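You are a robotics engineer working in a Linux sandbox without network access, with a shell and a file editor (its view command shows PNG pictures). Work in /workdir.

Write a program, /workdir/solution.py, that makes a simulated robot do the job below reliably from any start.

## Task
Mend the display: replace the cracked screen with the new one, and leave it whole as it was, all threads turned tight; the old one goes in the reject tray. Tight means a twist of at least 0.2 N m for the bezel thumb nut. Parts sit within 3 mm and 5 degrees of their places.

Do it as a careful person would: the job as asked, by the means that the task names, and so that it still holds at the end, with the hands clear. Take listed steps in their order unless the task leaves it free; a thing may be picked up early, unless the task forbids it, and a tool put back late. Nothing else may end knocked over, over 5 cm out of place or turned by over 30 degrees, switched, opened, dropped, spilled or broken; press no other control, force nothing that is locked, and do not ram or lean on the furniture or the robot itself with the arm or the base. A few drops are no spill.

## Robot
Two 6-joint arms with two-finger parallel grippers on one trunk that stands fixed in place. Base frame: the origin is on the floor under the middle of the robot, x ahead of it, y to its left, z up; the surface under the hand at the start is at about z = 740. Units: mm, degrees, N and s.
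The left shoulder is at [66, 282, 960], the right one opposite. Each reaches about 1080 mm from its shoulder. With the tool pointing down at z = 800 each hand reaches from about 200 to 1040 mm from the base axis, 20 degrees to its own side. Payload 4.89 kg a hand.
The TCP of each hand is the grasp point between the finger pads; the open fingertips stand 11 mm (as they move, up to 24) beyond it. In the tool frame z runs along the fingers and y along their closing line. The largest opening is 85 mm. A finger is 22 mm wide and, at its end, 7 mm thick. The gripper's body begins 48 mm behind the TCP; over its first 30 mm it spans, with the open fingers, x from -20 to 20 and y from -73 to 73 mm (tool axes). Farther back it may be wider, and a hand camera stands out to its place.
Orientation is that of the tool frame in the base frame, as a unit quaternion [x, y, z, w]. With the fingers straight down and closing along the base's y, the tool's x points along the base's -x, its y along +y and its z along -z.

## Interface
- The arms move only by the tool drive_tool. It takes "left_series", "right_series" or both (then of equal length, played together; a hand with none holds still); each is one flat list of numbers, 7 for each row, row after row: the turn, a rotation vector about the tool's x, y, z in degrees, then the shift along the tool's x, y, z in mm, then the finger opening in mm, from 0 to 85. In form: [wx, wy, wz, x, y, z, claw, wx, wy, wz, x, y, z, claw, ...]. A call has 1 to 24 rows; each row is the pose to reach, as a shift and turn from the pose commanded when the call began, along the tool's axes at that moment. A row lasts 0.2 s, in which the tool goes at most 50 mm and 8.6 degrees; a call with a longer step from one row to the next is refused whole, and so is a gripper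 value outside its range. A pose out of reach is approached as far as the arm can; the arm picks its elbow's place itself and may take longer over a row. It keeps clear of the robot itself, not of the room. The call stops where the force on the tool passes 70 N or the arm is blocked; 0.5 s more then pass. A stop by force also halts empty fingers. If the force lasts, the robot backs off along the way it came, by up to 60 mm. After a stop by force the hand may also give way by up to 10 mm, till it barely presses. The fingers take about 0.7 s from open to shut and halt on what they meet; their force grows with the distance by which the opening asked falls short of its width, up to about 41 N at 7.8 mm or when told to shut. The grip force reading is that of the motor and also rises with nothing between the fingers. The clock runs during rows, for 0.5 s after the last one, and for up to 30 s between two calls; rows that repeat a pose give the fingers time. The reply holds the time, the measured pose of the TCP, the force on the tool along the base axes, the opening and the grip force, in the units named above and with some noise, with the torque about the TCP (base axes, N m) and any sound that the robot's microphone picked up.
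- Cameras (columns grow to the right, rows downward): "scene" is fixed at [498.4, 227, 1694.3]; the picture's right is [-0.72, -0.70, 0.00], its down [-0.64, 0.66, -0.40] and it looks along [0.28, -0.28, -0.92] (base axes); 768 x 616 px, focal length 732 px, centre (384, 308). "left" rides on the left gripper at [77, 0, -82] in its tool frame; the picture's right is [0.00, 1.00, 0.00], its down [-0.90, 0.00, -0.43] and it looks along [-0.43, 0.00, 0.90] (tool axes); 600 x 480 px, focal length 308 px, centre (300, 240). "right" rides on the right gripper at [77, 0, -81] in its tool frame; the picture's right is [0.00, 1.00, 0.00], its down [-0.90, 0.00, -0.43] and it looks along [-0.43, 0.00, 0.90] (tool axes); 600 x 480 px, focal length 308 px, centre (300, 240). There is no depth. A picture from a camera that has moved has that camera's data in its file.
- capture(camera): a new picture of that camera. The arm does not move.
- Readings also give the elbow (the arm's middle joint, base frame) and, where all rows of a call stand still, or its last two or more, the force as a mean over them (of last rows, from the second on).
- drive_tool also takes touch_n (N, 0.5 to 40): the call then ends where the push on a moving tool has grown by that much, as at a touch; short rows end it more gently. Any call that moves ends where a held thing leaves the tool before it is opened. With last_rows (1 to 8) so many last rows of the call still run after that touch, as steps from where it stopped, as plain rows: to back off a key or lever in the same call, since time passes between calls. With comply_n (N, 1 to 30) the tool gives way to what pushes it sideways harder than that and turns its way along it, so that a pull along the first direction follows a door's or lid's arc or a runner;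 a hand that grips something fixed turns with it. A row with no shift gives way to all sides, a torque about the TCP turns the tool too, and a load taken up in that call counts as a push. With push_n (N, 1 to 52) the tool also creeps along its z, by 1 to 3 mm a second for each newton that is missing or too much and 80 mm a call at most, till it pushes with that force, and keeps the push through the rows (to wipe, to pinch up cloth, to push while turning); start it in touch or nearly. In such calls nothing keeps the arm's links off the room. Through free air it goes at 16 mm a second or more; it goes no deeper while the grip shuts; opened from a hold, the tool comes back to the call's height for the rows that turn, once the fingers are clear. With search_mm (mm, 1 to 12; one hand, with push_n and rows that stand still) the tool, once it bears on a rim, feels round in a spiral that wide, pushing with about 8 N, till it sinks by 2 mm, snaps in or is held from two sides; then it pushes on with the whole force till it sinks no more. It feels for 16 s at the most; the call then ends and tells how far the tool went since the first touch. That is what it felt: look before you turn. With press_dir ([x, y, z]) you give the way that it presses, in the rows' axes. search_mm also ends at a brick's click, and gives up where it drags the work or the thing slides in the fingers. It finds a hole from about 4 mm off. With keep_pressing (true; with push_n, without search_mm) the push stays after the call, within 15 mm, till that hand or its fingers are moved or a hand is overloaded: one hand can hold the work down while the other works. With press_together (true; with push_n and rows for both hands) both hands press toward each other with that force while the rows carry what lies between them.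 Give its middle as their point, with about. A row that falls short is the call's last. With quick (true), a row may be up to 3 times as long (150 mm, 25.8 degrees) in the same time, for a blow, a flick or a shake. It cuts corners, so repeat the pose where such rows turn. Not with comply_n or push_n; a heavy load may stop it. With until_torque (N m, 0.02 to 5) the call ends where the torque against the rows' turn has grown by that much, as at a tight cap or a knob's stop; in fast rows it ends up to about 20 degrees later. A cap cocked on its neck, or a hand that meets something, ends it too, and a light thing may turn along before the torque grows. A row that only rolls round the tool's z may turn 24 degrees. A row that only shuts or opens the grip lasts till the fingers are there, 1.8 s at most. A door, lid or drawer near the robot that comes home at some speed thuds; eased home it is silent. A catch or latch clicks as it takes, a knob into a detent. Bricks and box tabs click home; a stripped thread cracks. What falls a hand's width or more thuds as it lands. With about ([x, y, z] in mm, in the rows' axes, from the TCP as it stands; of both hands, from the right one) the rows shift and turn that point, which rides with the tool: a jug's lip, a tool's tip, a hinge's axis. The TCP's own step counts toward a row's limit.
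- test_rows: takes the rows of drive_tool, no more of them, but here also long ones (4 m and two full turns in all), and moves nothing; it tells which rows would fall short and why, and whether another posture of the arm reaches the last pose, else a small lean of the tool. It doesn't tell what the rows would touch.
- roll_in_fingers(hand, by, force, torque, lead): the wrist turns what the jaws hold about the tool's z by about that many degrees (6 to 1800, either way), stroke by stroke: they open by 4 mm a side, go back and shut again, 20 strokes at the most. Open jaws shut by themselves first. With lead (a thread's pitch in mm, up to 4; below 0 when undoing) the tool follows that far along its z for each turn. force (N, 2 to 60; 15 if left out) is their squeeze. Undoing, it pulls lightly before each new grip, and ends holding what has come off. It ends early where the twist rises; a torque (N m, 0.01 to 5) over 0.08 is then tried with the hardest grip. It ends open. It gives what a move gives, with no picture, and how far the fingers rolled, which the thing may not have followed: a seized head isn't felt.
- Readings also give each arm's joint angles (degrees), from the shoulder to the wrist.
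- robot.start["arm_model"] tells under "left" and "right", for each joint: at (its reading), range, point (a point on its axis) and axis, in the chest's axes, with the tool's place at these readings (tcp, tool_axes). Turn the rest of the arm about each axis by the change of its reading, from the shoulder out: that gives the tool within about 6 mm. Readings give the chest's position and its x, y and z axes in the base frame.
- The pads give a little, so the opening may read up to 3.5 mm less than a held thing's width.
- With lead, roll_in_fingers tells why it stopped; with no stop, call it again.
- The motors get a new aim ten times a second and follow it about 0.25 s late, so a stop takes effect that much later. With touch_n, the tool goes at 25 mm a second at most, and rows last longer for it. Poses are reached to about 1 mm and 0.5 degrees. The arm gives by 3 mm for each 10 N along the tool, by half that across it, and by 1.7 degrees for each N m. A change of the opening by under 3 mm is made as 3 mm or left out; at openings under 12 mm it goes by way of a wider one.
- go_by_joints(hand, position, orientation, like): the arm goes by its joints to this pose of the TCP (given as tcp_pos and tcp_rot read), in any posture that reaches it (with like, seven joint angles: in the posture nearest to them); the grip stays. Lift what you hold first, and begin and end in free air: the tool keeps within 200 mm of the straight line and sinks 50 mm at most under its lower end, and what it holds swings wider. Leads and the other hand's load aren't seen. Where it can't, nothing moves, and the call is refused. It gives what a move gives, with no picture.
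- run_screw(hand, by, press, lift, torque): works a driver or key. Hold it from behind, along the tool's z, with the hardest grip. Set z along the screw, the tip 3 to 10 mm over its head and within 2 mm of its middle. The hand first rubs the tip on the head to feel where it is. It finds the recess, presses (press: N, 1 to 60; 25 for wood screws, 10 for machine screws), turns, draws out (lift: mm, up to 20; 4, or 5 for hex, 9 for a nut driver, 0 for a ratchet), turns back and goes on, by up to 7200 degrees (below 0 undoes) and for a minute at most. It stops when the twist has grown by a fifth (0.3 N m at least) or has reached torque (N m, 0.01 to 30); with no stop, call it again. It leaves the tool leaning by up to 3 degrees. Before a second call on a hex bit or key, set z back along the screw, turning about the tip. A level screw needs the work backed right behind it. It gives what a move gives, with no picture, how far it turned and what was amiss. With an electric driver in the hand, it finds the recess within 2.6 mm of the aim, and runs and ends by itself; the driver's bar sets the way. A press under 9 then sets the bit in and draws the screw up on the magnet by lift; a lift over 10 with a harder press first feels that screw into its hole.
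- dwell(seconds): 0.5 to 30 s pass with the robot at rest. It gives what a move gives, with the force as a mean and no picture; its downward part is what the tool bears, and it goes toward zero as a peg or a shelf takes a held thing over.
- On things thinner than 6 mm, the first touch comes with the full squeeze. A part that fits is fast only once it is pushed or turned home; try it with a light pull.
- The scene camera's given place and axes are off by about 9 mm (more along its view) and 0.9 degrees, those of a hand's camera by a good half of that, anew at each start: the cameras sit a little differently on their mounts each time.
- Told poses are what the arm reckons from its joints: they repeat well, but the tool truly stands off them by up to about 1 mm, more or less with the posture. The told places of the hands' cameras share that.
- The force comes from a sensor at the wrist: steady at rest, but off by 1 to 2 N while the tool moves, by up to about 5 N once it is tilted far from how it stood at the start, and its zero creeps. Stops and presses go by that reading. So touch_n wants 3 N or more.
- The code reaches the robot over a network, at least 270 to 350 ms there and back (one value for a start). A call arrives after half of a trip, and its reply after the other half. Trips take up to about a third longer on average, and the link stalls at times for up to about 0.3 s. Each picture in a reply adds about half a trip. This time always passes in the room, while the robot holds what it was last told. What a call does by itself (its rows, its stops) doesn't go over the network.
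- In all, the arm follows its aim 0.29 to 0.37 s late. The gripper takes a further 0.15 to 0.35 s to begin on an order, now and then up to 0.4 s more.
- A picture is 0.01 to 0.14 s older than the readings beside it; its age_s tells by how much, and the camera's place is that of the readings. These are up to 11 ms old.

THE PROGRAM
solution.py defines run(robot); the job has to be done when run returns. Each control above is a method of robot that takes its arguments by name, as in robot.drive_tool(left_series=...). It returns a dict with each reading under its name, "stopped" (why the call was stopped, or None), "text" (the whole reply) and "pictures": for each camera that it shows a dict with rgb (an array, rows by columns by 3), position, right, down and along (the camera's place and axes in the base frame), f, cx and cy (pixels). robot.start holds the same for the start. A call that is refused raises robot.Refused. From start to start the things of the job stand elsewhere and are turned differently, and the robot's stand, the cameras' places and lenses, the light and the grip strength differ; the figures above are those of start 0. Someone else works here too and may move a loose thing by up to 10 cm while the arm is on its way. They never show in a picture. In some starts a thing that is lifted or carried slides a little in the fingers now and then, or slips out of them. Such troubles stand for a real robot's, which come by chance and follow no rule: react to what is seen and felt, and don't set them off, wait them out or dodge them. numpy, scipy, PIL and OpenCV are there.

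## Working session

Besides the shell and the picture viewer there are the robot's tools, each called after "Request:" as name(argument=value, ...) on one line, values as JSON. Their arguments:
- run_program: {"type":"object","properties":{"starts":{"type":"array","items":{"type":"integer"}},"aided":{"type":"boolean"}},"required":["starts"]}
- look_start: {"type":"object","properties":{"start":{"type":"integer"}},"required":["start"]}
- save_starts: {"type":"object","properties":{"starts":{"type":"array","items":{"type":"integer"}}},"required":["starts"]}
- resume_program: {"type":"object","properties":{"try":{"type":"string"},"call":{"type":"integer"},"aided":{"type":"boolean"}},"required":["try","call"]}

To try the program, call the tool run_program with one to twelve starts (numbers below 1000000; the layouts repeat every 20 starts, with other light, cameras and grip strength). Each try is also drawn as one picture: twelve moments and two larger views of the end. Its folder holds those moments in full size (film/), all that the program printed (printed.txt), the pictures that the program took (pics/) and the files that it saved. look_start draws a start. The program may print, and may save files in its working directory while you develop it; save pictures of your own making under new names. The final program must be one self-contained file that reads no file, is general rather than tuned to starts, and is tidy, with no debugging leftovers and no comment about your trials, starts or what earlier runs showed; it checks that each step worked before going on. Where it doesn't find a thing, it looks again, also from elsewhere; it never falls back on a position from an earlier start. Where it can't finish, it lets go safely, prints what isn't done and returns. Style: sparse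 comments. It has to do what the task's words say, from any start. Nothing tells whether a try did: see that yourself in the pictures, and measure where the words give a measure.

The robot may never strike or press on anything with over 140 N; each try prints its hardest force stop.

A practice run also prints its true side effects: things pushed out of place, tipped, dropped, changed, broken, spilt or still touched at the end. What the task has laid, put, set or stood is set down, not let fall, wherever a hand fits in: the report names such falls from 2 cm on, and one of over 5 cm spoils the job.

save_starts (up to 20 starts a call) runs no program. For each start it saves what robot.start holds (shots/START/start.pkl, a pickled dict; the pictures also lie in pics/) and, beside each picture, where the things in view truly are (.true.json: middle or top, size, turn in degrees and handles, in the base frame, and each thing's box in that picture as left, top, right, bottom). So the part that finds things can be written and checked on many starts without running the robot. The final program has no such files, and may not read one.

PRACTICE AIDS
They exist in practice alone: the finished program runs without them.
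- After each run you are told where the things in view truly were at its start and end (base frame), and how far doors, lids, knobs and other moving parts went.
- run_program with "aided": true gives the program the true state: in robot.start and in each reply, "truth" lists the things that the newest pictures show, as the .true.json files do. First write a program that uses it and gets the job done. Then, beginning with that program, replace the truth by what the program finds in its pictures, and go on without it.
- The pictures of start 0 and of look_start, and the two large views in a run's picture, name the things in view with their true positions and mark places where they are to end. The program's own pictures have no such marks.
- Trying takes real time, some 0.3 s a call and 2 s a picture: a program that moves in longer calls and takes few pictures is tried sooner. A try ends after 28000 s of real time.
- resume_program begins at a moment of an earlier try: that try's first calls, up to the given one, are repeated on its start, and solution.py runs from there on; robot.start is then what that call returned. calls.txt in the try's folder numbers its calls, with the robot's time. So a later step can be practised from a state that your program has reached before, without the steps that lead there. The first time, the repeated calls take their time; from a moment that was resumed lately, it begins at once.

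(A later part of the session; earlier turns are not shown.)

View /workdir/pics/a.png

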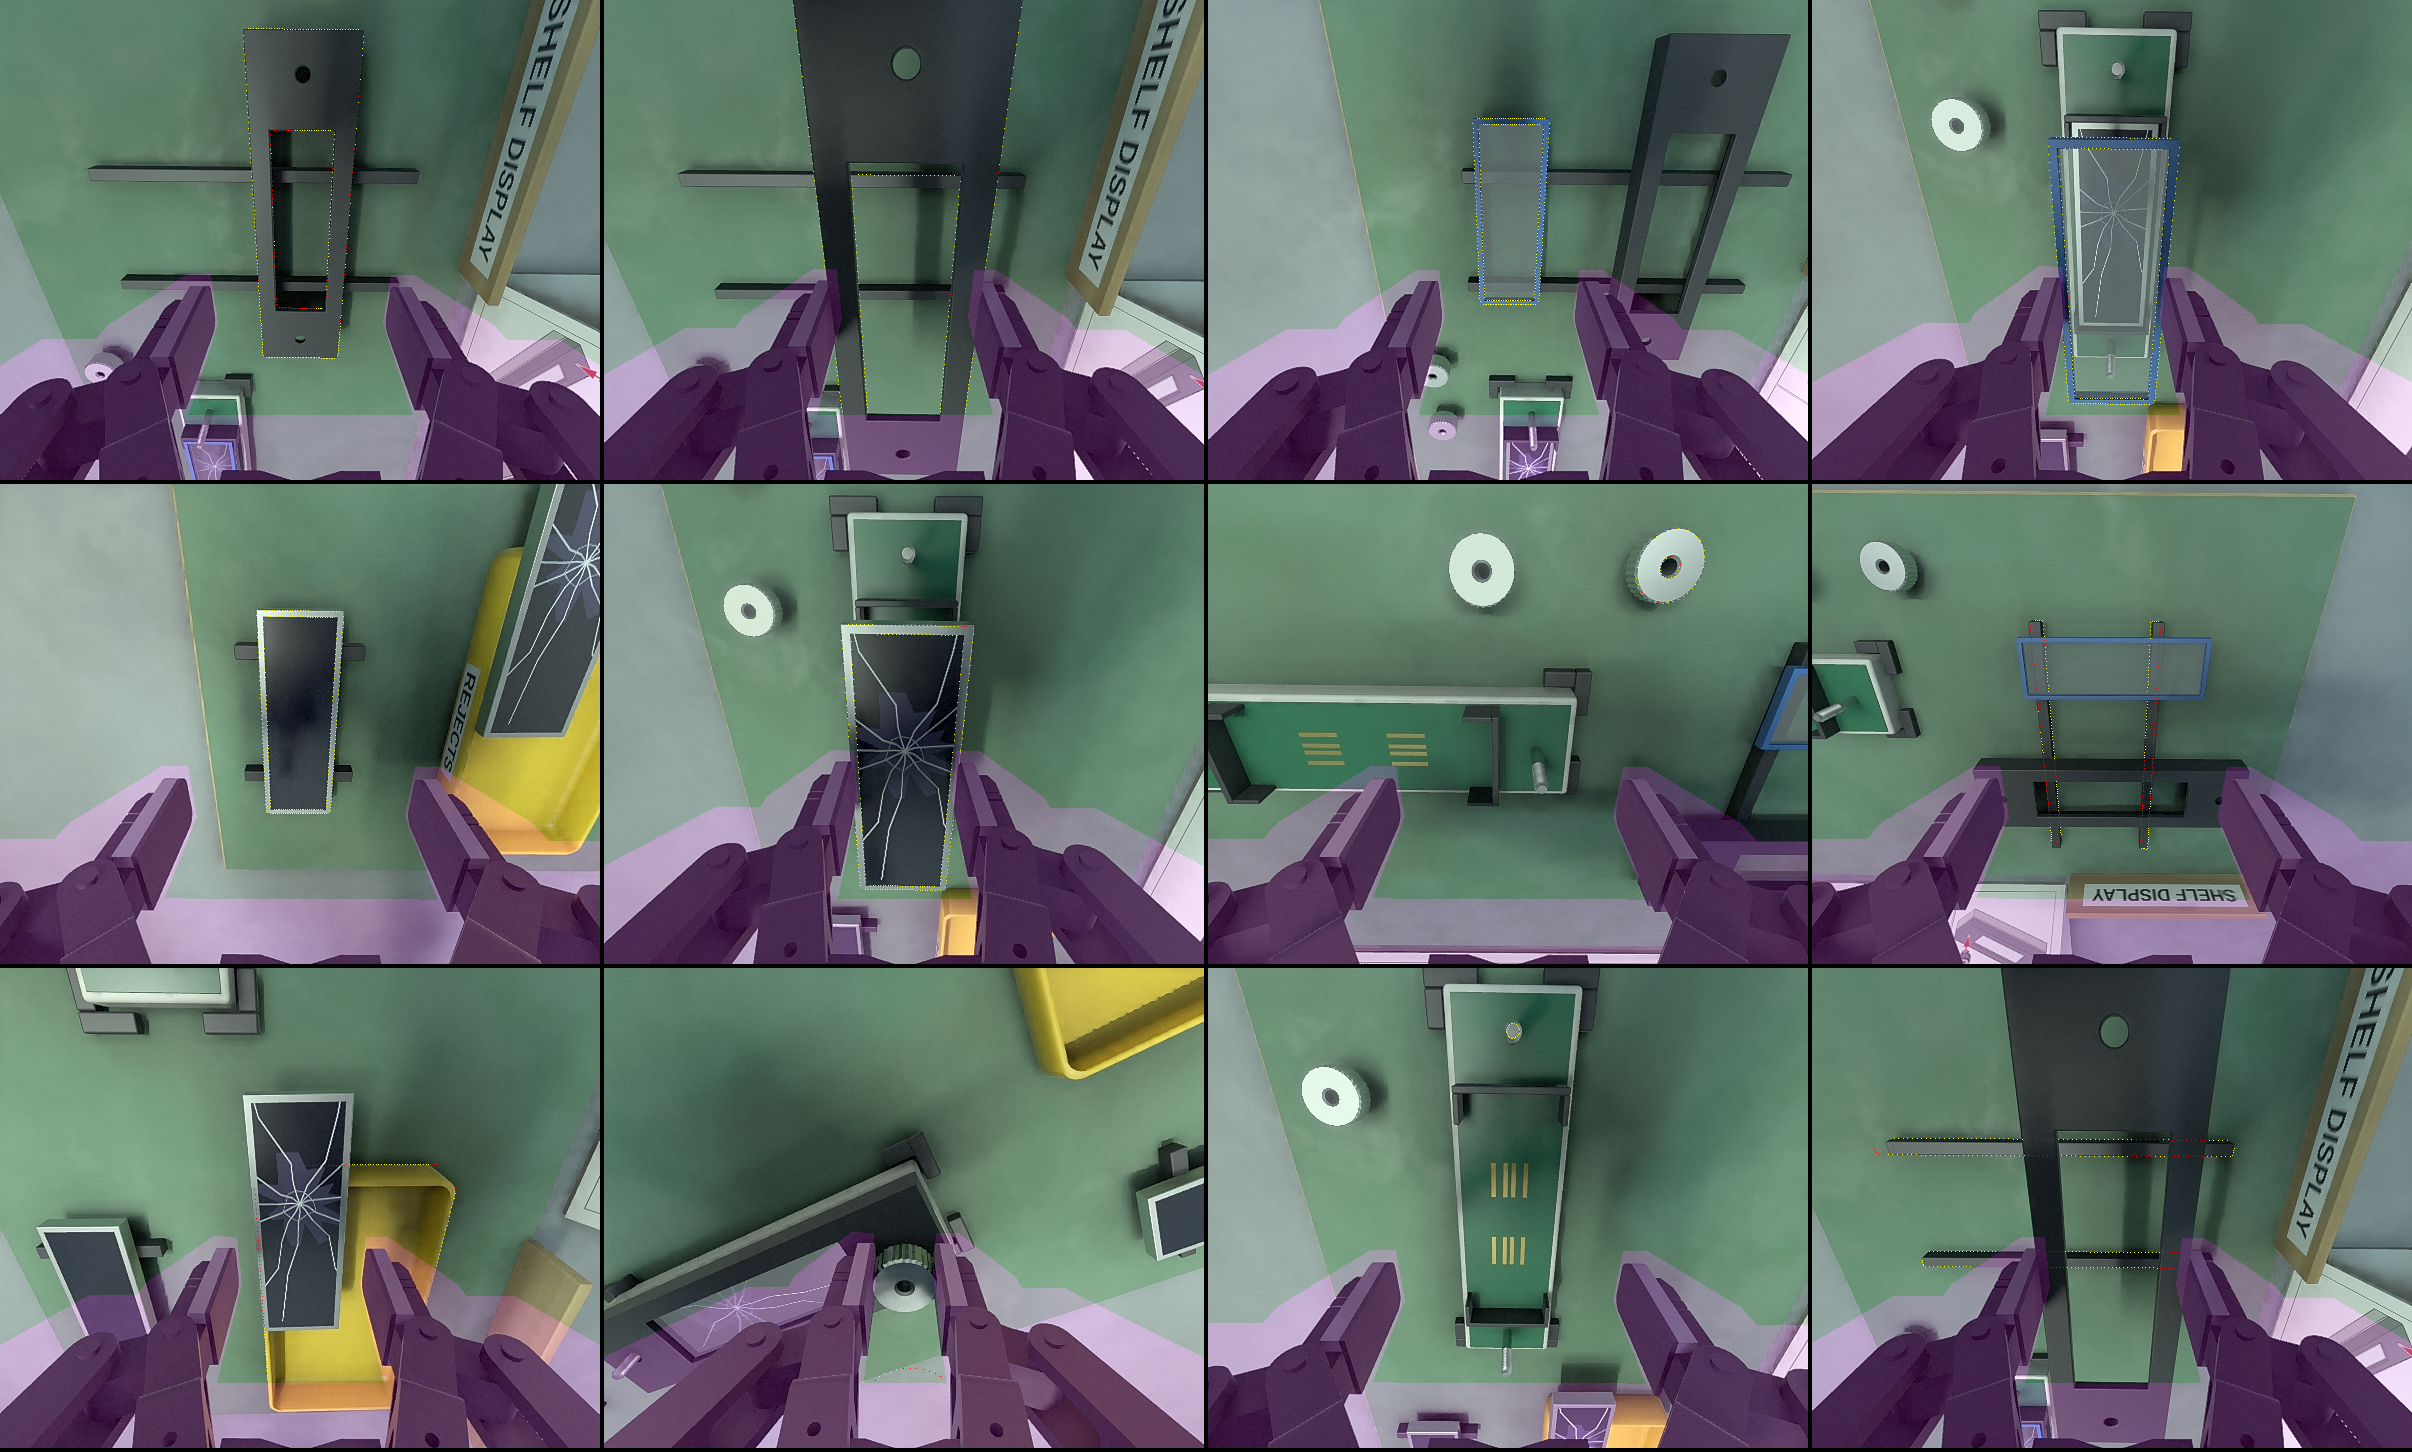

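```bash
cd /workdir; ls; ls dev runs; cat dev/vision.py
```

```text
dev
pics
runs
shots
solution.py
start0
tbl.py
dev:
crop.py
dims.py
lib0.py
m0.npy
meas.py
mont.py
t1.py
t2.py
t3.py
t4.py
t5.py
t6.py
t7.py
util.py
vision.py

runs:
002_start0
003_start0
004_start0
005_start0
006_start0
007_start0
007_start3
007_start5
"""Replace the cracked screen of the shelf display. Units: mm, degrees, N."""
import cv2
import numpy as np
from scipy.optimize import least_squares
from scipy.spatial.transform import Rotation as Rot

# Heights above the work board.
PCB_TOP, SCREEN_TOP, WINDOW_TOP, BEZEL_TOP, STUD_TOP, NUT_TOP = 18, 27, 32, 36, 48, 56
CRADLE_TOP, RAIL_TOP, TRAY_FLOOR, TRAY_RIM = 32, 9, 4, 26
BOARD_Z = 750.0
STUD = 84.0
PITCH = 1.0

UP = np.array([0.0, 0.0, 1.0])
FLIP = Rot.from_euler("x", 180, degrees=True)


class Failed(Exception):
    """The job cannot go on."""


class Retry(Exception):
    """The step has to begin again by looking for its part."""


# ---------------------------------------------------------------- geometry

class Pose:
    def __init__(self, p, R):
        self.p, self.R = np.array(p, float), R

    def __mul__(self, other):
        return Pose(self.at(other.p), self.R * other.R)

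    def inv(self):
        return Pose(-self.R.inv().apply(self.p), self.R.inv())

    def at(self, points):
        return np.asarray(points, float) @ self.R.as_matrix().T + self.p

    def nudged(self, step):
        return self * Pose(step[:3], Rot.from_rotvec(step[3:], degrees=True))

    def shifted(self, x=0.0, y=0.0, z=0.0):
        return Pose(self.at([x, y, z]), self.R)

    def raised(self, height):
        return Pose(self.p + UP * height, self.R)

    def at_height(self, z):
        return self.raised(z - self.p[2])

    def facing(self, heading):
        """The same pose of a symmetric part, its x axis nearest to the heading."""
        return self if abs(wrap(self.yaw - heading)) <= 90 else self.nudged([0, 0, 0, 0, 0, 180])

    @property
    def yaw(self):
        x = self.R.apply([1, 0, 0])
        return np.degrees(np.arctan2(x[1], x[0])) % 360

    @property
    def tilt(self):
        return np.degrees(np.arccos(min(1.0, abs(self.R.apply(UP)[2]))))


def wrap(angle):
    return (angle + 180) % 360 - 180


def flat(p, yaw):
    return Pose(p, Rot.from_euler("z", yaw, degrees=True))


def hanging(p, heading):
    """A tool pose with the fingers down and the camera toward the heading."""
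    return Pose(p, flat(p, heading).R * FLIP)


def apart(a, b):
    return np.linalg.norm((a.p - b.p)[:2])


def box(xs, ys, zs):
    return np.array([(x, y, z) for x in xs for y in ys for z in zs], float)


def tip(opening):
    """How far the fingertips stand beyond the TCP."""
    return np.sqrt(57.15 ** 2 - (opening / 2 - 5.7) ** 2) - 33.15


# ---------------------------------------------------------------- part models

BOARD_RGB = np.array([62.0, 95.0, 72.0])
LIGHT = np.array([1.0, 1.0, 1.0]) / 3
GREEN = np.array([-0.5, 1.0, -0.5])
BLUE = np.array([-0.5, -0.5, 1.0])
RED = np.array([1.0, 0.0, 0.0])
BLACK = -GREEN - [0.0, 0.5, 0.0]
ANY = np.zeros(3)


def line(a, b, out, tint, drop=0.0, step=2.5):
    """Edge points: place, outward normal, the colour that falls off outward, depth of the side face."""
    n = max(2, int(np.linalg.norm(np.subtract(b, a)) / step) + 1)
    return np.column_stack([np.linspace(a, b, n), np.tile([*out, *tint, drop], (n, 1))])


def frame(length, width, z, tint, drop=0.0, hole=False, corner=2.5, at=(0, 0)):
    l, w, s = length / 2, width / 2, -1 if hole else 1
    sides = [line((corner - l, k * w, z), (l - corner, k * w, z), (0, k * s, 0), tint, drop) for k in (-1, 1)]
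    ends = [line((k * l, corner - w, z), (k * l, w - corner, z), (k * s, 0, 0), tint, drop, 1.2) for k in (-1, 1)]
    return np.vstack(sides + ends) + np.r_[at, np.zeros(8)]


def circle(x, z, radius, tint, n=40):
    a = np.arange(n) * 2 * np.pi / n
    out = np.column_stack([np.cos(a), np.sin(a), np.zeros(n)])
    return np.column_stack([out * radius + [x, 0, z], out, np.tile([*tint, 0.0], (n, 1))])


class Kind:
    """A part, with its origin in the middle of its top face and x along its length.

    zones are bands (from, to, feature, weight) round its outline, for the coarse search.
    """

    def __init__(self, name, size, edges, zones=(), round_=False, pair=0.0):
        self.name, self.edges, self.zones, self.round, self.pair = name, np.vstack(edges), zones, round_, pair
        self.length, self.width, self.height = size

    def distance(self, u, v):
        if self.round:
            return np.hypot(u, v) - self.width / 2
        return np.maximum(np.abs(u) - self.length / 2, np.abs(np.abs(v) - self.pair) - self.width / 2)

    def corners(self, margin=0.0):
        l, w = self.length / 2 + margin, self.width / 2 + margin
        return box((-l, l), (-w, w), (0, -self.height))


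def nut_edges(x, z):
    return [circle(x, z, 12.5, ANY), circle(x, z, 3.6, -LIGHT, 20)]


BEZEL_EDGES = [frame(204.6, 55.6, 0, BLACK, 15.3), frame(117, 34, 0, -LIGHT, 3, hole=True)]
BEZEL_ZONES = [(-9, -1, "green", -0.4), (-9, -1, "light", -0.2), (4, 14, "green", 0.4)]
RIM_EDGES = [frame(197.9, 49, 1.5, -RED, corner=4)] + [
    line((k * 66, -20, 14.3), (k * 66, 20, 14.3), (k, 0, 0), BLACK, 12.8, 1.2) for k in (-1, 1)]
PAD_EDGES = [frame(18.2, 2.2, 1.5, RED, corner=0.8, at=(x, y)) for x in (-21, 21) for y in (-8, -2, 2, 8)]
WALL_EDGES = [line((k * 63.15, -18, 14.3), (k * 63.15, 18, 14.3), (-k, 0, 0), BLACK, 12.8, 1.2) for k in (-1, 1)]

DISPLAY = Kind("display", (204, 55, 17), BEZEL_EDGES + nut_edges(STUD, 20) + nut_edges(-STUD, 20), BEZEL_ZONES)
BEZEL = Kind("bezel", (204, 55, 17), BEZEL_EDGES, BEZEL_ZONES)
HOUSING = Kind("housing", (204, 55, 18), RIM_EDGES)
EMPTY_HOUSING = Kind("empty housing", (204, 55, 18), RIM_EDGES + PAD_EDGES + WALL_EDGES)
WINDOW = Kind("window", (125, 42, 5),
              [frame(125, 42.2, 1.3, BLUE, 3.3), frame(119, 35.9, 1.3, BLUE, 0.6, hole=True)],
              [(-4, 1, "blue", 0.6), (-16, -7, "blue", -0.2), (5, 12, "blue", -0.2)])
SCREEN = Kind("screen", (125, 42, 9), [frame(125.2, 42, 0, LIGHT), frame(119.7, 36.2, 0, LIGHT, hole=True)],
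              [(-3.5, 0.5, "light", 0.5), (-14, -5, "light", -0.4), (-21, -5, "green", -0.2)])
NUT = Kind("nut", (26, 26, 20), nut_edges(0, 0),
           [(-8, -1, "green", -0.4), (3, 9, "green", 0.4), (-8, -2, "light", 0.2), (-13, -10, "light", -0.2)],
           round_=True)
STUD_END = Kind("stud", (6, 6, 30), [circle(0, 0, 2.1, LIGHT, 24)],
                [(-3, -0.8, "light", 0.6), (0.5, 4, "light", -0.6)], round_=True)
TRAY = Kind("tray", (180, 95, 26), [frame(180, 95, 0, -BLUE, corner=12)],
            [(-14, -2, "yellow", 0.5), (-48, -14, "yellow", 0.2), (5, 16, "yellow", -0.3)])
RAILS = Kind("rails", (190, 6, 9), [frame(190, 6, 0, BLACK, 9, corner=1, at=(0, y)) for y in (-40, 40)],
             [(-3, 1, "green", -0.5), (7, 16, "green", 0.5)], pair=40.0)


# ---------------------------------------------------------------- vision

class View:
    """A picture, white-balanced on the green board, with its camera's corrected pose."""

    def __init__(self, picture, fix=np.zeros(6)):
        axes = np.column_stack([picture[k] for k in ("right", "down", "along")])
        self.told = Pose(picture["position"], Rot.from_matrix(axes))
        self.camera = self.told.nudged(fix)
        self.f = picture["f"]
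        self.centre = np.array([picture["cx"], picture["cy"]]) - 0.5
        rgb = np.asarray(picture["rgb"], np.float32)
        r, g, b = cv2.blur(rgb, (5, 5)).transpose(2, 0, 1)
        board = (g > 1.18 * r) & (g > 1.06 * b) & (g > 35)
        if board.mean() > 0.01:
            rgb = rgb * (BOARD_RGB / np.median(rgb[board], axis=0)).astype(np.float32)
        self.rgb = rgb
        self.clear = np.ones(rgb.shape[:2], np.float32)

    def project(self, points, camera=None):
        camera = camera or self.camera
        q = (points - camera.p) @ camera.R.as_matrix()
        return q[..., :2] / np.maximum(q[..., 2:], 1.0) * self.f + self.centre

    def hide(self, corners):
        hull = cv2.convexHull(self.project(corners).clip(-3000, 3000).round().astype(np.int32))
        cv2.fillConvexPoly(self.clear, hull, 0.0)

    def hide_gripper(self, tool, opening):
        w, t = opening / 2, tip(opening)
        for k in (-1, 1):
            finger = np.vstack([box((-12, 12), (k * w, k * (w + 9)), (t + 1, t - 40)),
                                box((-14, 14), (k * w, k * (w + 22)), (t - 30, t - 60))])
            links = np.vstack([box((-20, 20), (k * (w + 2), k * (w + 30)), (t - 42, t - 60)),
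                               box((-20, 20), (k * 20, k * 76), (-55,))])
            self.hide(tool.at(finger))
            self.hide(tool.at(links))
        self.hide(tool.at(box((-20, 20), (-45, 45), (-46, -60))))

    def sees(self, pixels):
        return sample(self.clear, pixels[None])[0] > 0.99

    def from_above(self, pose, half, step):
        """Colour features on a grid in the pose's plane, zero where it is not seen."""
        u, v = (np.arange(-(h // step), h // step + 1) * step for h in half)
        pixels = self.project(pose.at(np.stack(np.meshgrid(u, v, [0.0], indexing="ij"), -1)[:, :, 0]))
        rgb = sample(cv2.GaussianBlur(self.rgb, (0, 0), 0.7), pixels)
        seen = sample(self.clear, pixels) > 0.99
        light = rgb.mean(2) + 10
        green, blue = rgb @ GREEN / light, rgb @ BLUE / light
        features = {"light": np.clip(np.log(light / 86) / 0.5, -1, 1),
                    "green": np.tanh((green - 0.13) / 0.07) * (blue > -0.5) - (blue <= -0.5),
                    "blue": np.tanh((blue - 0.3) / 0.12),
                    "yellow": np.tanh((-blue - 0.5) / 0.15),
                    "grey": light, "seen": 1.0}
        return {name: (image * seen).astype(np.float32) for name, image in features.items()}


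def sample(image, pixels):
    return cv2.remap(image, pixels.astype(np.float32), None, cv2.INTER_LINEAR)


def candidates(view, kind, near, radius, turn, count=4):
    """The best coarse matches (score, pose) within a radius and a turn of a level pose."""
    step = min(2.0, kind.width / 12) if kind.round else 2.0
    size = int((np.hypot(kind.length, kind.width + 2 * kind.pair) / 2 + 16) / step)
    span = int(radius / step)
    half = (span + size + 0.5) * step
    features = view.from_above(flat(near.p, 0), (half, half), step)
    x, y = np.mgrid[-size:size + 1, -size:size + 1] * step
    yaws = near.yaw + (np.zeros(1) if kind.round else np.arange(-(turn // 3), turn // 3 + 1) * 3)
    scores = []
    for yaw in np.radians(yaws):
        d = kind.distance(x * np.cos(yaw) + y * np.sin(yaw), y * np.cos(yaw) - x * np.sin(yaw))
        kernels = {}
        for low, high, feature, weight in kind.zones:
            zone = (d >= low) & (d <= high)
            kernels[feature] = kernels.get(feature, 0) + zone * weight / zone.sum()
        scores.append(sum(cv2.matchTemplate(features[f], k.astype(np.float32), cv2.TM_CCORR)
                          for f, k in kernels.items()))
    best, which = np.max(scores, 0), np.argmax(scores, 0)
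    found = []
    for _ in range(count):
        i, j = np.unravel_index(best.argmax(), best.shape)
        found.append((best[i, j], flat(near.p + [(i - span) * step, (j - span) * step, 0], yaws[which[i, j]])))
        cv2.circle(best, (int(j), int(i)), int(12 / step), -9.0, -1)
    return found


def find_edges(view, camera, pose, edges, reach):
    """For each model point, the best matching edge within reach pixels across it."""
    points, out, tint = edges[:, :3].copy(), edges[:, 3:6], edges[:, 6:9]
    points[:, 2] -= edges[:, 9] * (((pose.inv().at(camera.p) - points) * out).sum(1) > 0)
    pixels = view.project(pose.at(points), camera)
    along = view.project(pose.at(points + np.cross(UP, out)), camera) - pixels
    along /= np.linalg.norm(along, axis=1, keepdims=True) + 1e-9
    normal = along[:, ::-1] * [1, -1]
    normal *= np.sign(((view.project(pose.at(points + out), camera) - pixels) * normal).sum(1))[:, None]
    s = np.arange(-reach - 1, reach + 1.01, 0.5)
    track = pixels[:, None] + s[:, None] * normal[:, None]
    colours = sum(sample(view.rgb, track + k * along[:, None]) for k in (-1.2, 0, 1.2)) / 3
    fall = colours[:, :-2] - colours[:, 2:]
    slope = np.where(tint.any(1)[:, None], (fall * tint[:, None]).sum(2), np.linalg.norm(fall, axis=2) * 0.6)
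    s, inner = s[2:-2], slope[:, 1:-1]
    is_peak = (inner >= slope[:, :-2]) & (inner >= slope[:, 2:]) & (inner > 3)
    peaks = inner * is_peak * (sample(view.clear, track[:, 2:-2]) > 0.99)
    best = (np.sqrt(peaks) * (1 - 0.5 * (s / reach) ** 2)).argmax(1)
    rows = np.arange(len(points))
    a, b, c = (slope[rows, best + k] for k in range(3))
    offset = s[best] + 0.25 * (a - c) / np.minimum(a - 2 * b + c, -1e-6)
    seen = view.sees(pixels - 2 * normal) & view.sees(pixels + 2 * normal)
    return points, normal, pixels + offset[:, None] * normal, seen, seen & (peaks[rows, best] > 0)


class Fit(Pose):
    """A fitted pose, with the share of its edges that were found and the camera correction, if asked."""
    support = 0.0
    fix = None


def fit(views, kind, guess, slack, reaches=(8, 5, 3, 2), calibrate=False):
    """Pull the part's edges onto the pictures; slack says how far each of its six freedoms may go."""
    slack = np.array([*slack, 8, 8, 8, 1.5, 1.5, 1.5] if calibrate else slack, float)

    def cameras(x):
        return [v.told.nudged(x[6:]) if calibrate else v.camera for v in views]

    def misses(x):
        pose = guess.nudged(x[:6])
        return np.concatenate([((v.project(pose.at(points), c) - pixels) * normal).sum(1)
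                               for v, c, (points, normal, pixels, _, _) in zip(views, cameras(x), found)])

    def cost(x):
        r = misses(x)[hit] / soft
        return np.r_[np.sign(r) * np.sqrt(np.log1p(r * r)) * soft, x / slack]

    x = np.zeros(len(slack))
    for reach in reaches:
        found = [find_edges(v, c, guess.nudged(x[:6]), kind.edges, reach) for v, c in zip(views, cameras(x))]
        seen, hit = (np.concatenate([f[k] for f in found]) for k in (3, 4))
        soft = reach / 4
        x = least_squares(cost, x, x_scale=np.minimum(slack, 1), max_nfev=20).x
    good = hit & (np.abs(misses(x)) < 1.2)
    ends = np.tile(np.abs(kind.edges[:, 3]) > 0.7, len(views))
    pose = guess.nudged(x[:6])
    result = Fit(pose.p, pose.R)
    result.support = min(good[k].sum() / max(seen[k].sum(), 0.3 * k.sum()) for k in (ends, ~ends))
    result.fix = x[6:]
    result.dbg = (found, None, good, hit)  # DEBUG
    return result


def crack_share(view, screen):
    """The share of a screen's face that thin bright lines cover."""
    face = view.from_above(screen, (52, 14), 0.5)
    seen = cv2.erode(face["seen"], np.ones((9, 9))) > 0
    ridges = cv2.morphologyEx(face["grey"], cv2.MORPH_TOPHAT, np.ones((7, 7)))
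    return ((ridges > 25) & seen).sum() / max(seen.sum(), 1)
```

```bash
cd /workdir; cat dev/util.py; cat dev/t7.py; cat dev/lib0.py; cat solution.py; ls runs/006_start0 runs/006_start0/pics
```

```text
import json, numpy as np, cv2
from PIL import Image
def load(f):
    d=json.load(open(f[:-4]+'.json')); d['rgb']=np.array(Image.open(f).convert('RGB'))
    for k in ('position','right','down','along'): d[k]=np.array(d[k])
    return d
def draw(view,pose,k=0,sc=2,crop=True,text=None):
    found,res,good,hit=pose.dbg
    o=sum(len(f[0]) for f in found[:k]); p,n,px,seen,h=found[k]
    im=(255*(np.clip(view.rgb,0,255)/255)**0.7); im=im+(1-view.clear[...,None])*[40,0,40]; im=cv2.resize(im.clip(0,255).astype('uint8'),None,fx=sc,fy=sc,interpolation=cv2.INTER_CUBIC)
    uv=view.project(pose.at(p))
    for i,u in enumerate(uv):
        if seen[i]: cv2.circle(im,tuple(((u+.5)*sc-.5).round().astype(int).tolist()),1 if sc>1 else 0,(255,255,0) if good[o+i] else (255,0,0),-1)
    if crop and seen.any():
        a=((uv[seen].min(0)-15)*sc).clip(0).astype(int); b=((uv[seen].max(0)+15)*sc).astype(int)
        im=np.ascontiguousarray(im[a[1]:b[1],a[0]:b[0]])
    if text: cv2.putText(im,text,(2,12),0,0.42,(255,255,255))
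    return im
def sheet(ims,out,W=1800):
    x=y=h=0; pos=[]
    for i in ims:
        if x+i.shape[1]>W: x=0; y+=h; h=0
        pos.append((x,y)); x+=i.shape[1]+4; h=max(h,i.shape[0]+4)
    S=np.zeros((y+h,max(p[0]+i.shape[1] for p,i in zip(pos,ims)),3),'uint8')
    for (x,y),i in zip(pos,ims): S[y:y+i.shape[0],x:x+i.shape[1]]=i
    Image.fromarray(S).save(out)
def sp(p): return f'[{p.p[0]:.1f} {p.p[1]:.1f} {p.p[2]:.1f}] yaw {p.yaw:.2f} tilt {p.tilt:.2f} sup {getattr(p,"support",0):.2f}'
import sys,time,pickle; sys.path.insert(0,'dev')
from vision import *; from util import *
np.set_printoptions(suppress=True,precision=2)
d=pickle.load(open('shots/0/start.pkl','rb'))
mount=Pose(d['left_tcp_pos'],Rot.from_quat(d['left_tcp_rot'])).inv()*View(d['pictures']['left']).told
print(mount.p,mount.R.as_rotvec(degrees=True))
m=np.load('dev/m0.npy')
P='runs/006_start0/pics/%03d_left.png'
ims=[]
for k,op,kind,near,rad in [(155,70,BEZEL,flat((800,300,776),70),120),(150,55,BEZEL,flat((843,335,842),90),20),(172,56,WINDOW,flat((763,300,764),100),120),(166,42,WINDOW,flat((763,75,832),90),20),(192,85,SCREEN,flat((733,-155,768),60),120),(178,42,SCREEN,flat((763,75,833),90),20),(200,85,NUT,flat((700,150,770),0),120),(203,85,RAILS,flat((800,335,759),0),60),(190,52,TRAY,flat((800,-200,776),90),120),(122,26,NUT,flat((763,-9,848),0),10),(194,85,STUD_END,flat((763,159,798),0),4),(150,55,RAILS,flat((800,335,759),0),60)]:
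    v=View(load(P%k),m); v.hide_gripper(v.told*mount.inv(),op)
    t=time.time(); c=candidates(v,kind,near,rad,45); t=time.time()-t
    sl=(6,6,6,3,3,4) if not kind.round else (6,6,.3,.3,.3,.01)
    f=[fit([v],kind,p,sl) for s,p in c]
    print(k,kind.name,round(t,2),[round(float(s),2) for s,p in c],[round(float(q.support),2) for q in f],sp(c[0][1]),'->',sp(f[0]), crack_share(v,f[0]) if kind is SCREEN else '')
    ims.append(draw(v,f[0],sc=1,crop=False))
sheet(ims,'pics/a.png',W=2420)
for s in range(20):
    d=pickle.load(open(f'shots/{s}/start.pkl','rb')); T=[t for t in json.load(open(f'shots/{s}/pics/000_left.true.json'))['things']+json.load(open(f'shots/{s}/pics/000_right.true.json'))['things']+json.load(open(f'shots/{s}/pics/000_scene.true.json'))['things'] if t['name']=='display bezel'][0]
    o=''
    for c in ('scene','left','right'):
        v=View(d['pictures'][c])
        if c!='scene': v.hide_gripper(Pose(d[c+'_tcp_pos'],Rot.from_quat(d[c+'_tcp_rot'])),85)
        cs=candidates(v,DISPLAY,flat((750,0,786),90),300,45,2)
        o+=f' | {c} {cs[0][0]:.2f} {cs[1][0]:.2f} {(cs[0][1].p-T["centre"])[:2]} {cs[0][1].yaw:.0f}'
    print(s,o)
import numpy as np, time, pickle
from scipy.spatial.transform import Rotation as Rot

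def down(yaw, tilt=0.0):
    return Rot.from_euler('z', yaw, degrees=True) * Rot.from_quat([0, 1, 0, 0]) * Rot.from_euler('y', tilt, degrees=True)

class Arm:
    def __init__(s, robot, name):
        s.r, s.n = robot, name
        s.take(robot.start); s.claw = robot.start[name + '_opening'] if robot.start[name + '_opening']<85 else 85
    def take(s, rep):
        s.rep = rep
        s.p = np.array(rep[s.n + '_tcp_pos'], float); s.R = Rot.from_quat(rep[s.n + '_tcp_rot'])
        s.F = np.array(rep[s.n + '_wrist_force']); s.M = np.array(rep[s.n + '_moment']); s.open = rep[s.n + '_opening']; s.gf = rep[s.n + '_grasp_force']
    def show(s, tag=''):
        print(tag, s.n, 't', s.rep['clock'], s.p, np.round((s.R*down(0).inv()).as_rotvec(degrees=True),2), 'F', s.F, 'M', s.M, 'open', s.open, s.gf, s.rep['stopped'], list(s.rep.get('pictures',{})))
    def drive(s, rows, **k):
        rep = s.r.drive_tool(**{s.n + '_series': [float(v) for r in rows for v in r]}, **k)
        s.take(rep); return rep
    def go(s, p=None, R=None, claw=None, step=40, hold=0, **k):
        p = s.p if p is None else np.array(p, float); R = s.R if R is None else R
        if claw is not None: s.claw = claw
        d = s.R.inv().apply(p - s.p); w = (s.R.inv() * R).as_rotvec(degrees=True)
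        n = int(max(1, np.ceil(np.linalg.norm(d) / step), np.ceil(np.linalg.norm(w) / 8)))
        if n+hold > 24:
            f=20/n
            s.go(s.p+(p-s.p)*f, s.R*Rot.from_rotvec(w*f,degrees=True), step=step, **k)
            return s.go(p,R,step=step,hold=hold,**k)
        rows = [[*(w * i / n), *(d * i / n), s.claw] for i in range(1, n + 1)]
        return s.drive(rows+[rows[-1]]*hold, **k)
    def grip(s, w, n=1):
        s.claw = w
        return s.drive([[0,0,0,0,0,0,w]]*n)
def truth(rep, name):
    return [t for t in rep['truth'] if t['name']==name and 'centre' in t]
import numpy as np, time, pickle
from scipy.spatial.transform import Rotation as Rot

def down(yaw, tilt=0.0):
    return Rot.from_euler('z', yaw, degrees=True) * Rot.from_quat([0, 1, 0, 0]) * Rot.from_euler('y', tilt, degrees=True)

class Arm:
    def __init__(s, robot, name):
        s.r, s.n = robot, name
        s.take(robot.start); s.claw = robot.start[name + '_opening'] if robot.start[name + '_opening']<85 else 85
    def take(s, rep):
        s.rep = rep
        s.p = np.array(rep[s.n + '_tcp_pos'], float); s.R = Rot.from_quat(rep[s.n + '_tcp_rot'])
        s.F = np.array(rep[s.n + '_wrist_force']); s.M = np.array(rep[s.n + '_moment']); s.open = rep[s.n + '_opening']; s.gf = rep[s.n + '_grasp_force']
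    def show(s, tag=''):
        print(tag, s.n, 't', s.rep['clock'], s.p, np.round((s.R*down(0).inv()).as_rotvec(degrees=True),2), 'F', s.F, 'M', s.M, 'open', s.open, s.gf, s.rep['stopped'], list(s.rep.get('pictures',{})))
    def drive(s, rows, **k):
        rep = s.r.drive_tool(**{s.n + '_series': [float(v) for r in rows for v in r]}, **k)
        s.take(rep); return rep
    def go(s, p=None, R=None, claw=None, step=40, hold=0, **k):
        p = s.p if p is None else np.array(p, float); R = s.R if R is None else R
        if claw is not None: s.claw = claw
        d = s.R.inv().apply(p - s.p); w = (s.R.inv() * R).as_rotvec(degrees=True)
        n = int(max(1, np.ceil(np.linalg.norm(d) / step), np.ceil(np.linalg.norm(w) / 8)))
        if n+hold > 24:
            f=20/n
            s.go(s.p+(p-s.p)*f, s.R*Rot.from_rotvec(w*f,degrees=True), step=step, **k)
            return s.go(p,R,step=step,hold=hold,**k)
        rows = [[*(w * i / n), *(d * i / n), s.claw] for i in range(1, n + 1)]
        return s.drive(rows+[rows[-1]]*hold, **k)
    def grip(s, w, n=1):
        s.claw = w
        return s.drive([[0,0,0,0,0,0,w]]*n)
def truth(rep, name):
    return [t for t in rep['truth'] if t['name']==name and 'centre' in t]
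def run(robot):
    np.set_printoptions(suppress=True,precision=2)
    L=Arm(robot,'left')
    t0=time.time()
    P=L.p.copy(); R=L.R
    def to(p,Rn,n=1,hold=0,tag='',**k):
        nonlocal P,R
        d=R.inv().apply(np.array(p)-P); w=(R.inv()*Rn).as_rotvec(degrees=True)
        rows=[[*(w*i/n),*(d*i/n),60] for i in range(1,n+1)]
        L.drive(rows+rows[-1:]*hold,**k); dp=np.array(p)-P; P=np.array(p,float); R=Rn
        print(tag,L.rep['clock'],'step',dp,'err',L.p-P,(L.R*R.inv()).as_rotvec(degrees=True))
    to((750,75,900),down(-90),14); to((750,75,860),down(-90),2)
    for ax in range(3):
        for s in (.3,.3,.3,.3,-.3,-.3,-.3,-.3,1,-1):
            to(P+np.eye(3)[ax]*s,R)
    for s in (.2,.2,.2,-.2,-.2,-.2): to(P,Rot.from_euler('z',s,degrees=True)*R,tag='yaw')
    for i in range(4): to(P+(0,0,-5),R,2,tag='dn')
    for i in range(3): to(P+(0,0,-5),R,2,tag='dn touch',touch_n=4)
    for i in range(2):
        to(P+(0,40,20),R,2,tag='big'); to(P,R,1,tag='still');to(P+(0,-40,0),R,2,hold=3,tag='big hold'); to(P+(0,0,-20),R,8,tag='slow')
    print('real',time.time()-t0, time.strftime('%X'))
runs/006_start0:
calls.txt
film
film.png
pics
printed.txt
solution.py

runs/006_start0/pics:
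122_left.json
122_left.png
135_left.json
135_left.png
142_left.json
142_left.png
144_left.json
144_left.png
147_left.json
147_left.png
150_left.json
150_left.png
155_left.json
155_left.png
157_left.json
157_left.png
159_left.json
159_left.png
162_left.json
162_left.png
166_left.json
166_left.png
172_left.json
172_left.png
174_left.json
174_left.png
178_left.json
178_left.png
190_left.json
190_left.png
192_left.json
192_left.png
194_left.json
194_left.png
196_left.json
196_left.png
198_left.json
198_left.png
200_left.json
200_left.png
203_left.json
203_left.png
```

```bash
cd /workdir; cat runs/006_start0/solution.py | sed -n 35,200p; cat runs/006_start0/calls.txt | tail -90 | cut -c1-160 | head -60
```

```text
    return [t for t in rep['truth'] if t['name']==name and 'centre' in t]
def brief(r):
    return ' | '.join(l for l in r['text'].split('\n') if not l.startswith(('right_','chest','left_joint','left_elbow')))
def tr(robot,*names,cam='left'):
    r=robot.capture(camera=cam)
    for t in r['truth']:
        if t['name'] in names: print('    ',t['name'],t.get('centre'),t['yaw'],t.get('tilt'),t.get('foot_top_z'))
def run(robot):
    L=Arm(robot,'left'); L.claw=0
    c=np.array([763,75,0.])
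    t0=time.time()
    for i in range(2):
        L.drive([[0,0,0,0,0,-1.5,0]]*4); L.show('pull'); print(L.rep.get('left_mean force'))
    tr(robot,'bezel thumb nut','display housing')
    L.drive([[0,0,0,0,0,4.5,0]]*2); L.show()
    L.grip(38)
    L.drive([[0,0,24*i,0,0,0,38] for i in range(1,14)]); L.show('back')
    L.grip(0)
    L.drive([[0,0,-24*i,0,0,-24*i/360,0] for i in range(1,14)]); L.show('turned')
    for i in range(3):
        L.drive([[0,0,0,0,0,-2,0]]*4); L.show('pull'); print(L.rep.get('left_mean force'))
    L.go(L.p+(0,0,30)); 
    L.drive([[0,0,24*i,0,0,0,0] for i in range(1,7)]); tr(robot,'bezel thumb nut','display housing')
    L.go(c+(-80,60,830),down(0)); L.go(c+(-80,60,790))
    r=L.go(c+(-80,60,765),step=4,touch_n=4); L.show()
    L.grip(70); L.go(c+(-80,60,860))
    L.go(c+(0,0,850),down(-90)); tr(robot)
    L.go(c+(0,0,793),down(-90),hold=1); L.show(); tr(robot)
    L.grip(0); L.show('grip')
    L.go(c+(0,0,850),down(-90),step=10,hold=3); L.show();  print(L.rep.get('left_mean force')); tr(robot,'display bezel','display housing','display window')
    L.go(c+(80,260,850),down(-90)); tr(robot)
    L.go(c+(80,260,792),down(-90))
    L.go(c+(80,260,770),step=4,touch_n=4); L.show()
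    L.grip(70); L.go(c+(80,260,860));  tr(robot,'display bezel')
    L.go(c+(0,0,850),down(-90),claw=56); tr(robot,'display housing','display window')
    L.go(c+(0,0,830),down(0)); tr(robot)
    L.go(c+(0,0,830),down(-90)); 
    L.go(c+(0,0,800),down(-90),hold=1); L.show(); tr(robot)
    L.grip(0); L.show('grip')
    L.go(c+(0,0,850),down(-90),step=10,hold=3); L.show();  print(L.rep.get('left_mean force')); tr(robot,'cracked screen','display housing','display window')
    L.go(c+(-20,260,850),down(-90))
    L.go(c+(-20,260,792),down(-90))
    L.go(c+(-20,260,770),step=4,touch_n=4); L.show()
    L.grip(56); L.go(c+(-20,260,860));  tr(robot,'display window')
    L.go(c+(0,0,850),down(-90),claw=56); tr(robot,'display housing','cracked screen')
    L.go(c+(0,0,793),down(-90),hold=1); L.show(); 
    L.grip(0); L.show('grip')
    L.go(c+(0,0,850),down(-90),step=10,hold=3); L.show();  print(L.rep.get('left_mean force')); tr(robot,'cracked screen','display housing')
    L.go(c+(80,-260,850),down(-90)); L.go(c+(80,-260,790),down(-90));
    L.go(c+(80,-260,765),step=4,touch_n=4); L.show()
    L.grip(52); L.go(c+(80,-260,860));  tr(robot,'cracked screen')
    L.go(c+(-60,-260,840),down(-90),claw=85); tr(robot)
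    L.go(c+(0,0,830),down(-90)); tr(robot)
    L.go(c+(0,-130,830),down(-90)); tr(robot)
    L.go(c+(0,0,830),down(0)); tr(robot)
    L.go(c+(0,70,815),down(0)); tr(robot)
    L.go(c+(0,260,880),down(0)); tr(robot)
    print('real',time.time()-t0)
87 373.4 s drive_tool
88 376.9 s drive_tool
89 378.6 s drive_tool
90 382.1 s drive_tool
91 384.0 s drive_tool
92 384.4 s capture
93 385.8 s drive_tool
94 387.4 s drive_tool
95 390.9 s drive_tool
96 392.8 s drive_tool
97 396.2 s drive_tool
98 398.1 s drive_tool
99 399.9 s drive_tool
100 401.9 s drive_tool
101 402.3 s capture
102 403.9 s drive_tool
103 406.0 s drive_tool
104 409.7 s drive_tool
105 411.6 s drive_tool
106 415.4 s drive_tool
107 417.3 s drive_tool
108 419.1 s drive_tool
109 421.0 s drive_tool
110 422.2 s drive_tool
111 424.6 s drive_tool
112 425.0 s capture
113 427.2 s drive_tool
114 428.5 s drive_tool
115 430.5 s drive_tool
116 432.7 s drive_tool
117 434.3 s drive_tool
118 437.7 s drive_tool
119 438.1 s capture
120 440.0 s drive_tool
121 440.4 s capture
122 443.1 s drive_tool
123 446.1 s drive_tool
124 446.5 s capture
125 449.1 s drive_tool
126 449.5 s capture
127 451.2 s drive_tool
128 453.0 s drive_tool
129 454.6 s drive_tool
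130 456.1 s drive_tool
131 456.6 s capture
132 459.3 s drive_tool
133 459.6 s capture
134 463.2 s drive_tool
135 463.6 s capture
136 467.3 s drive_tool
137 468.8 s drive_tool
138 469.2 s capture
139 471.9 s drive_tool
140 474.7 s drive_tool
141 475.1 s capture
142 477.7 s drive_tool
143 479.2 s drive_tool
144 481.1 s drive_tool
145 482.8 s drive_tool
146 484.2 s drive_tool
```

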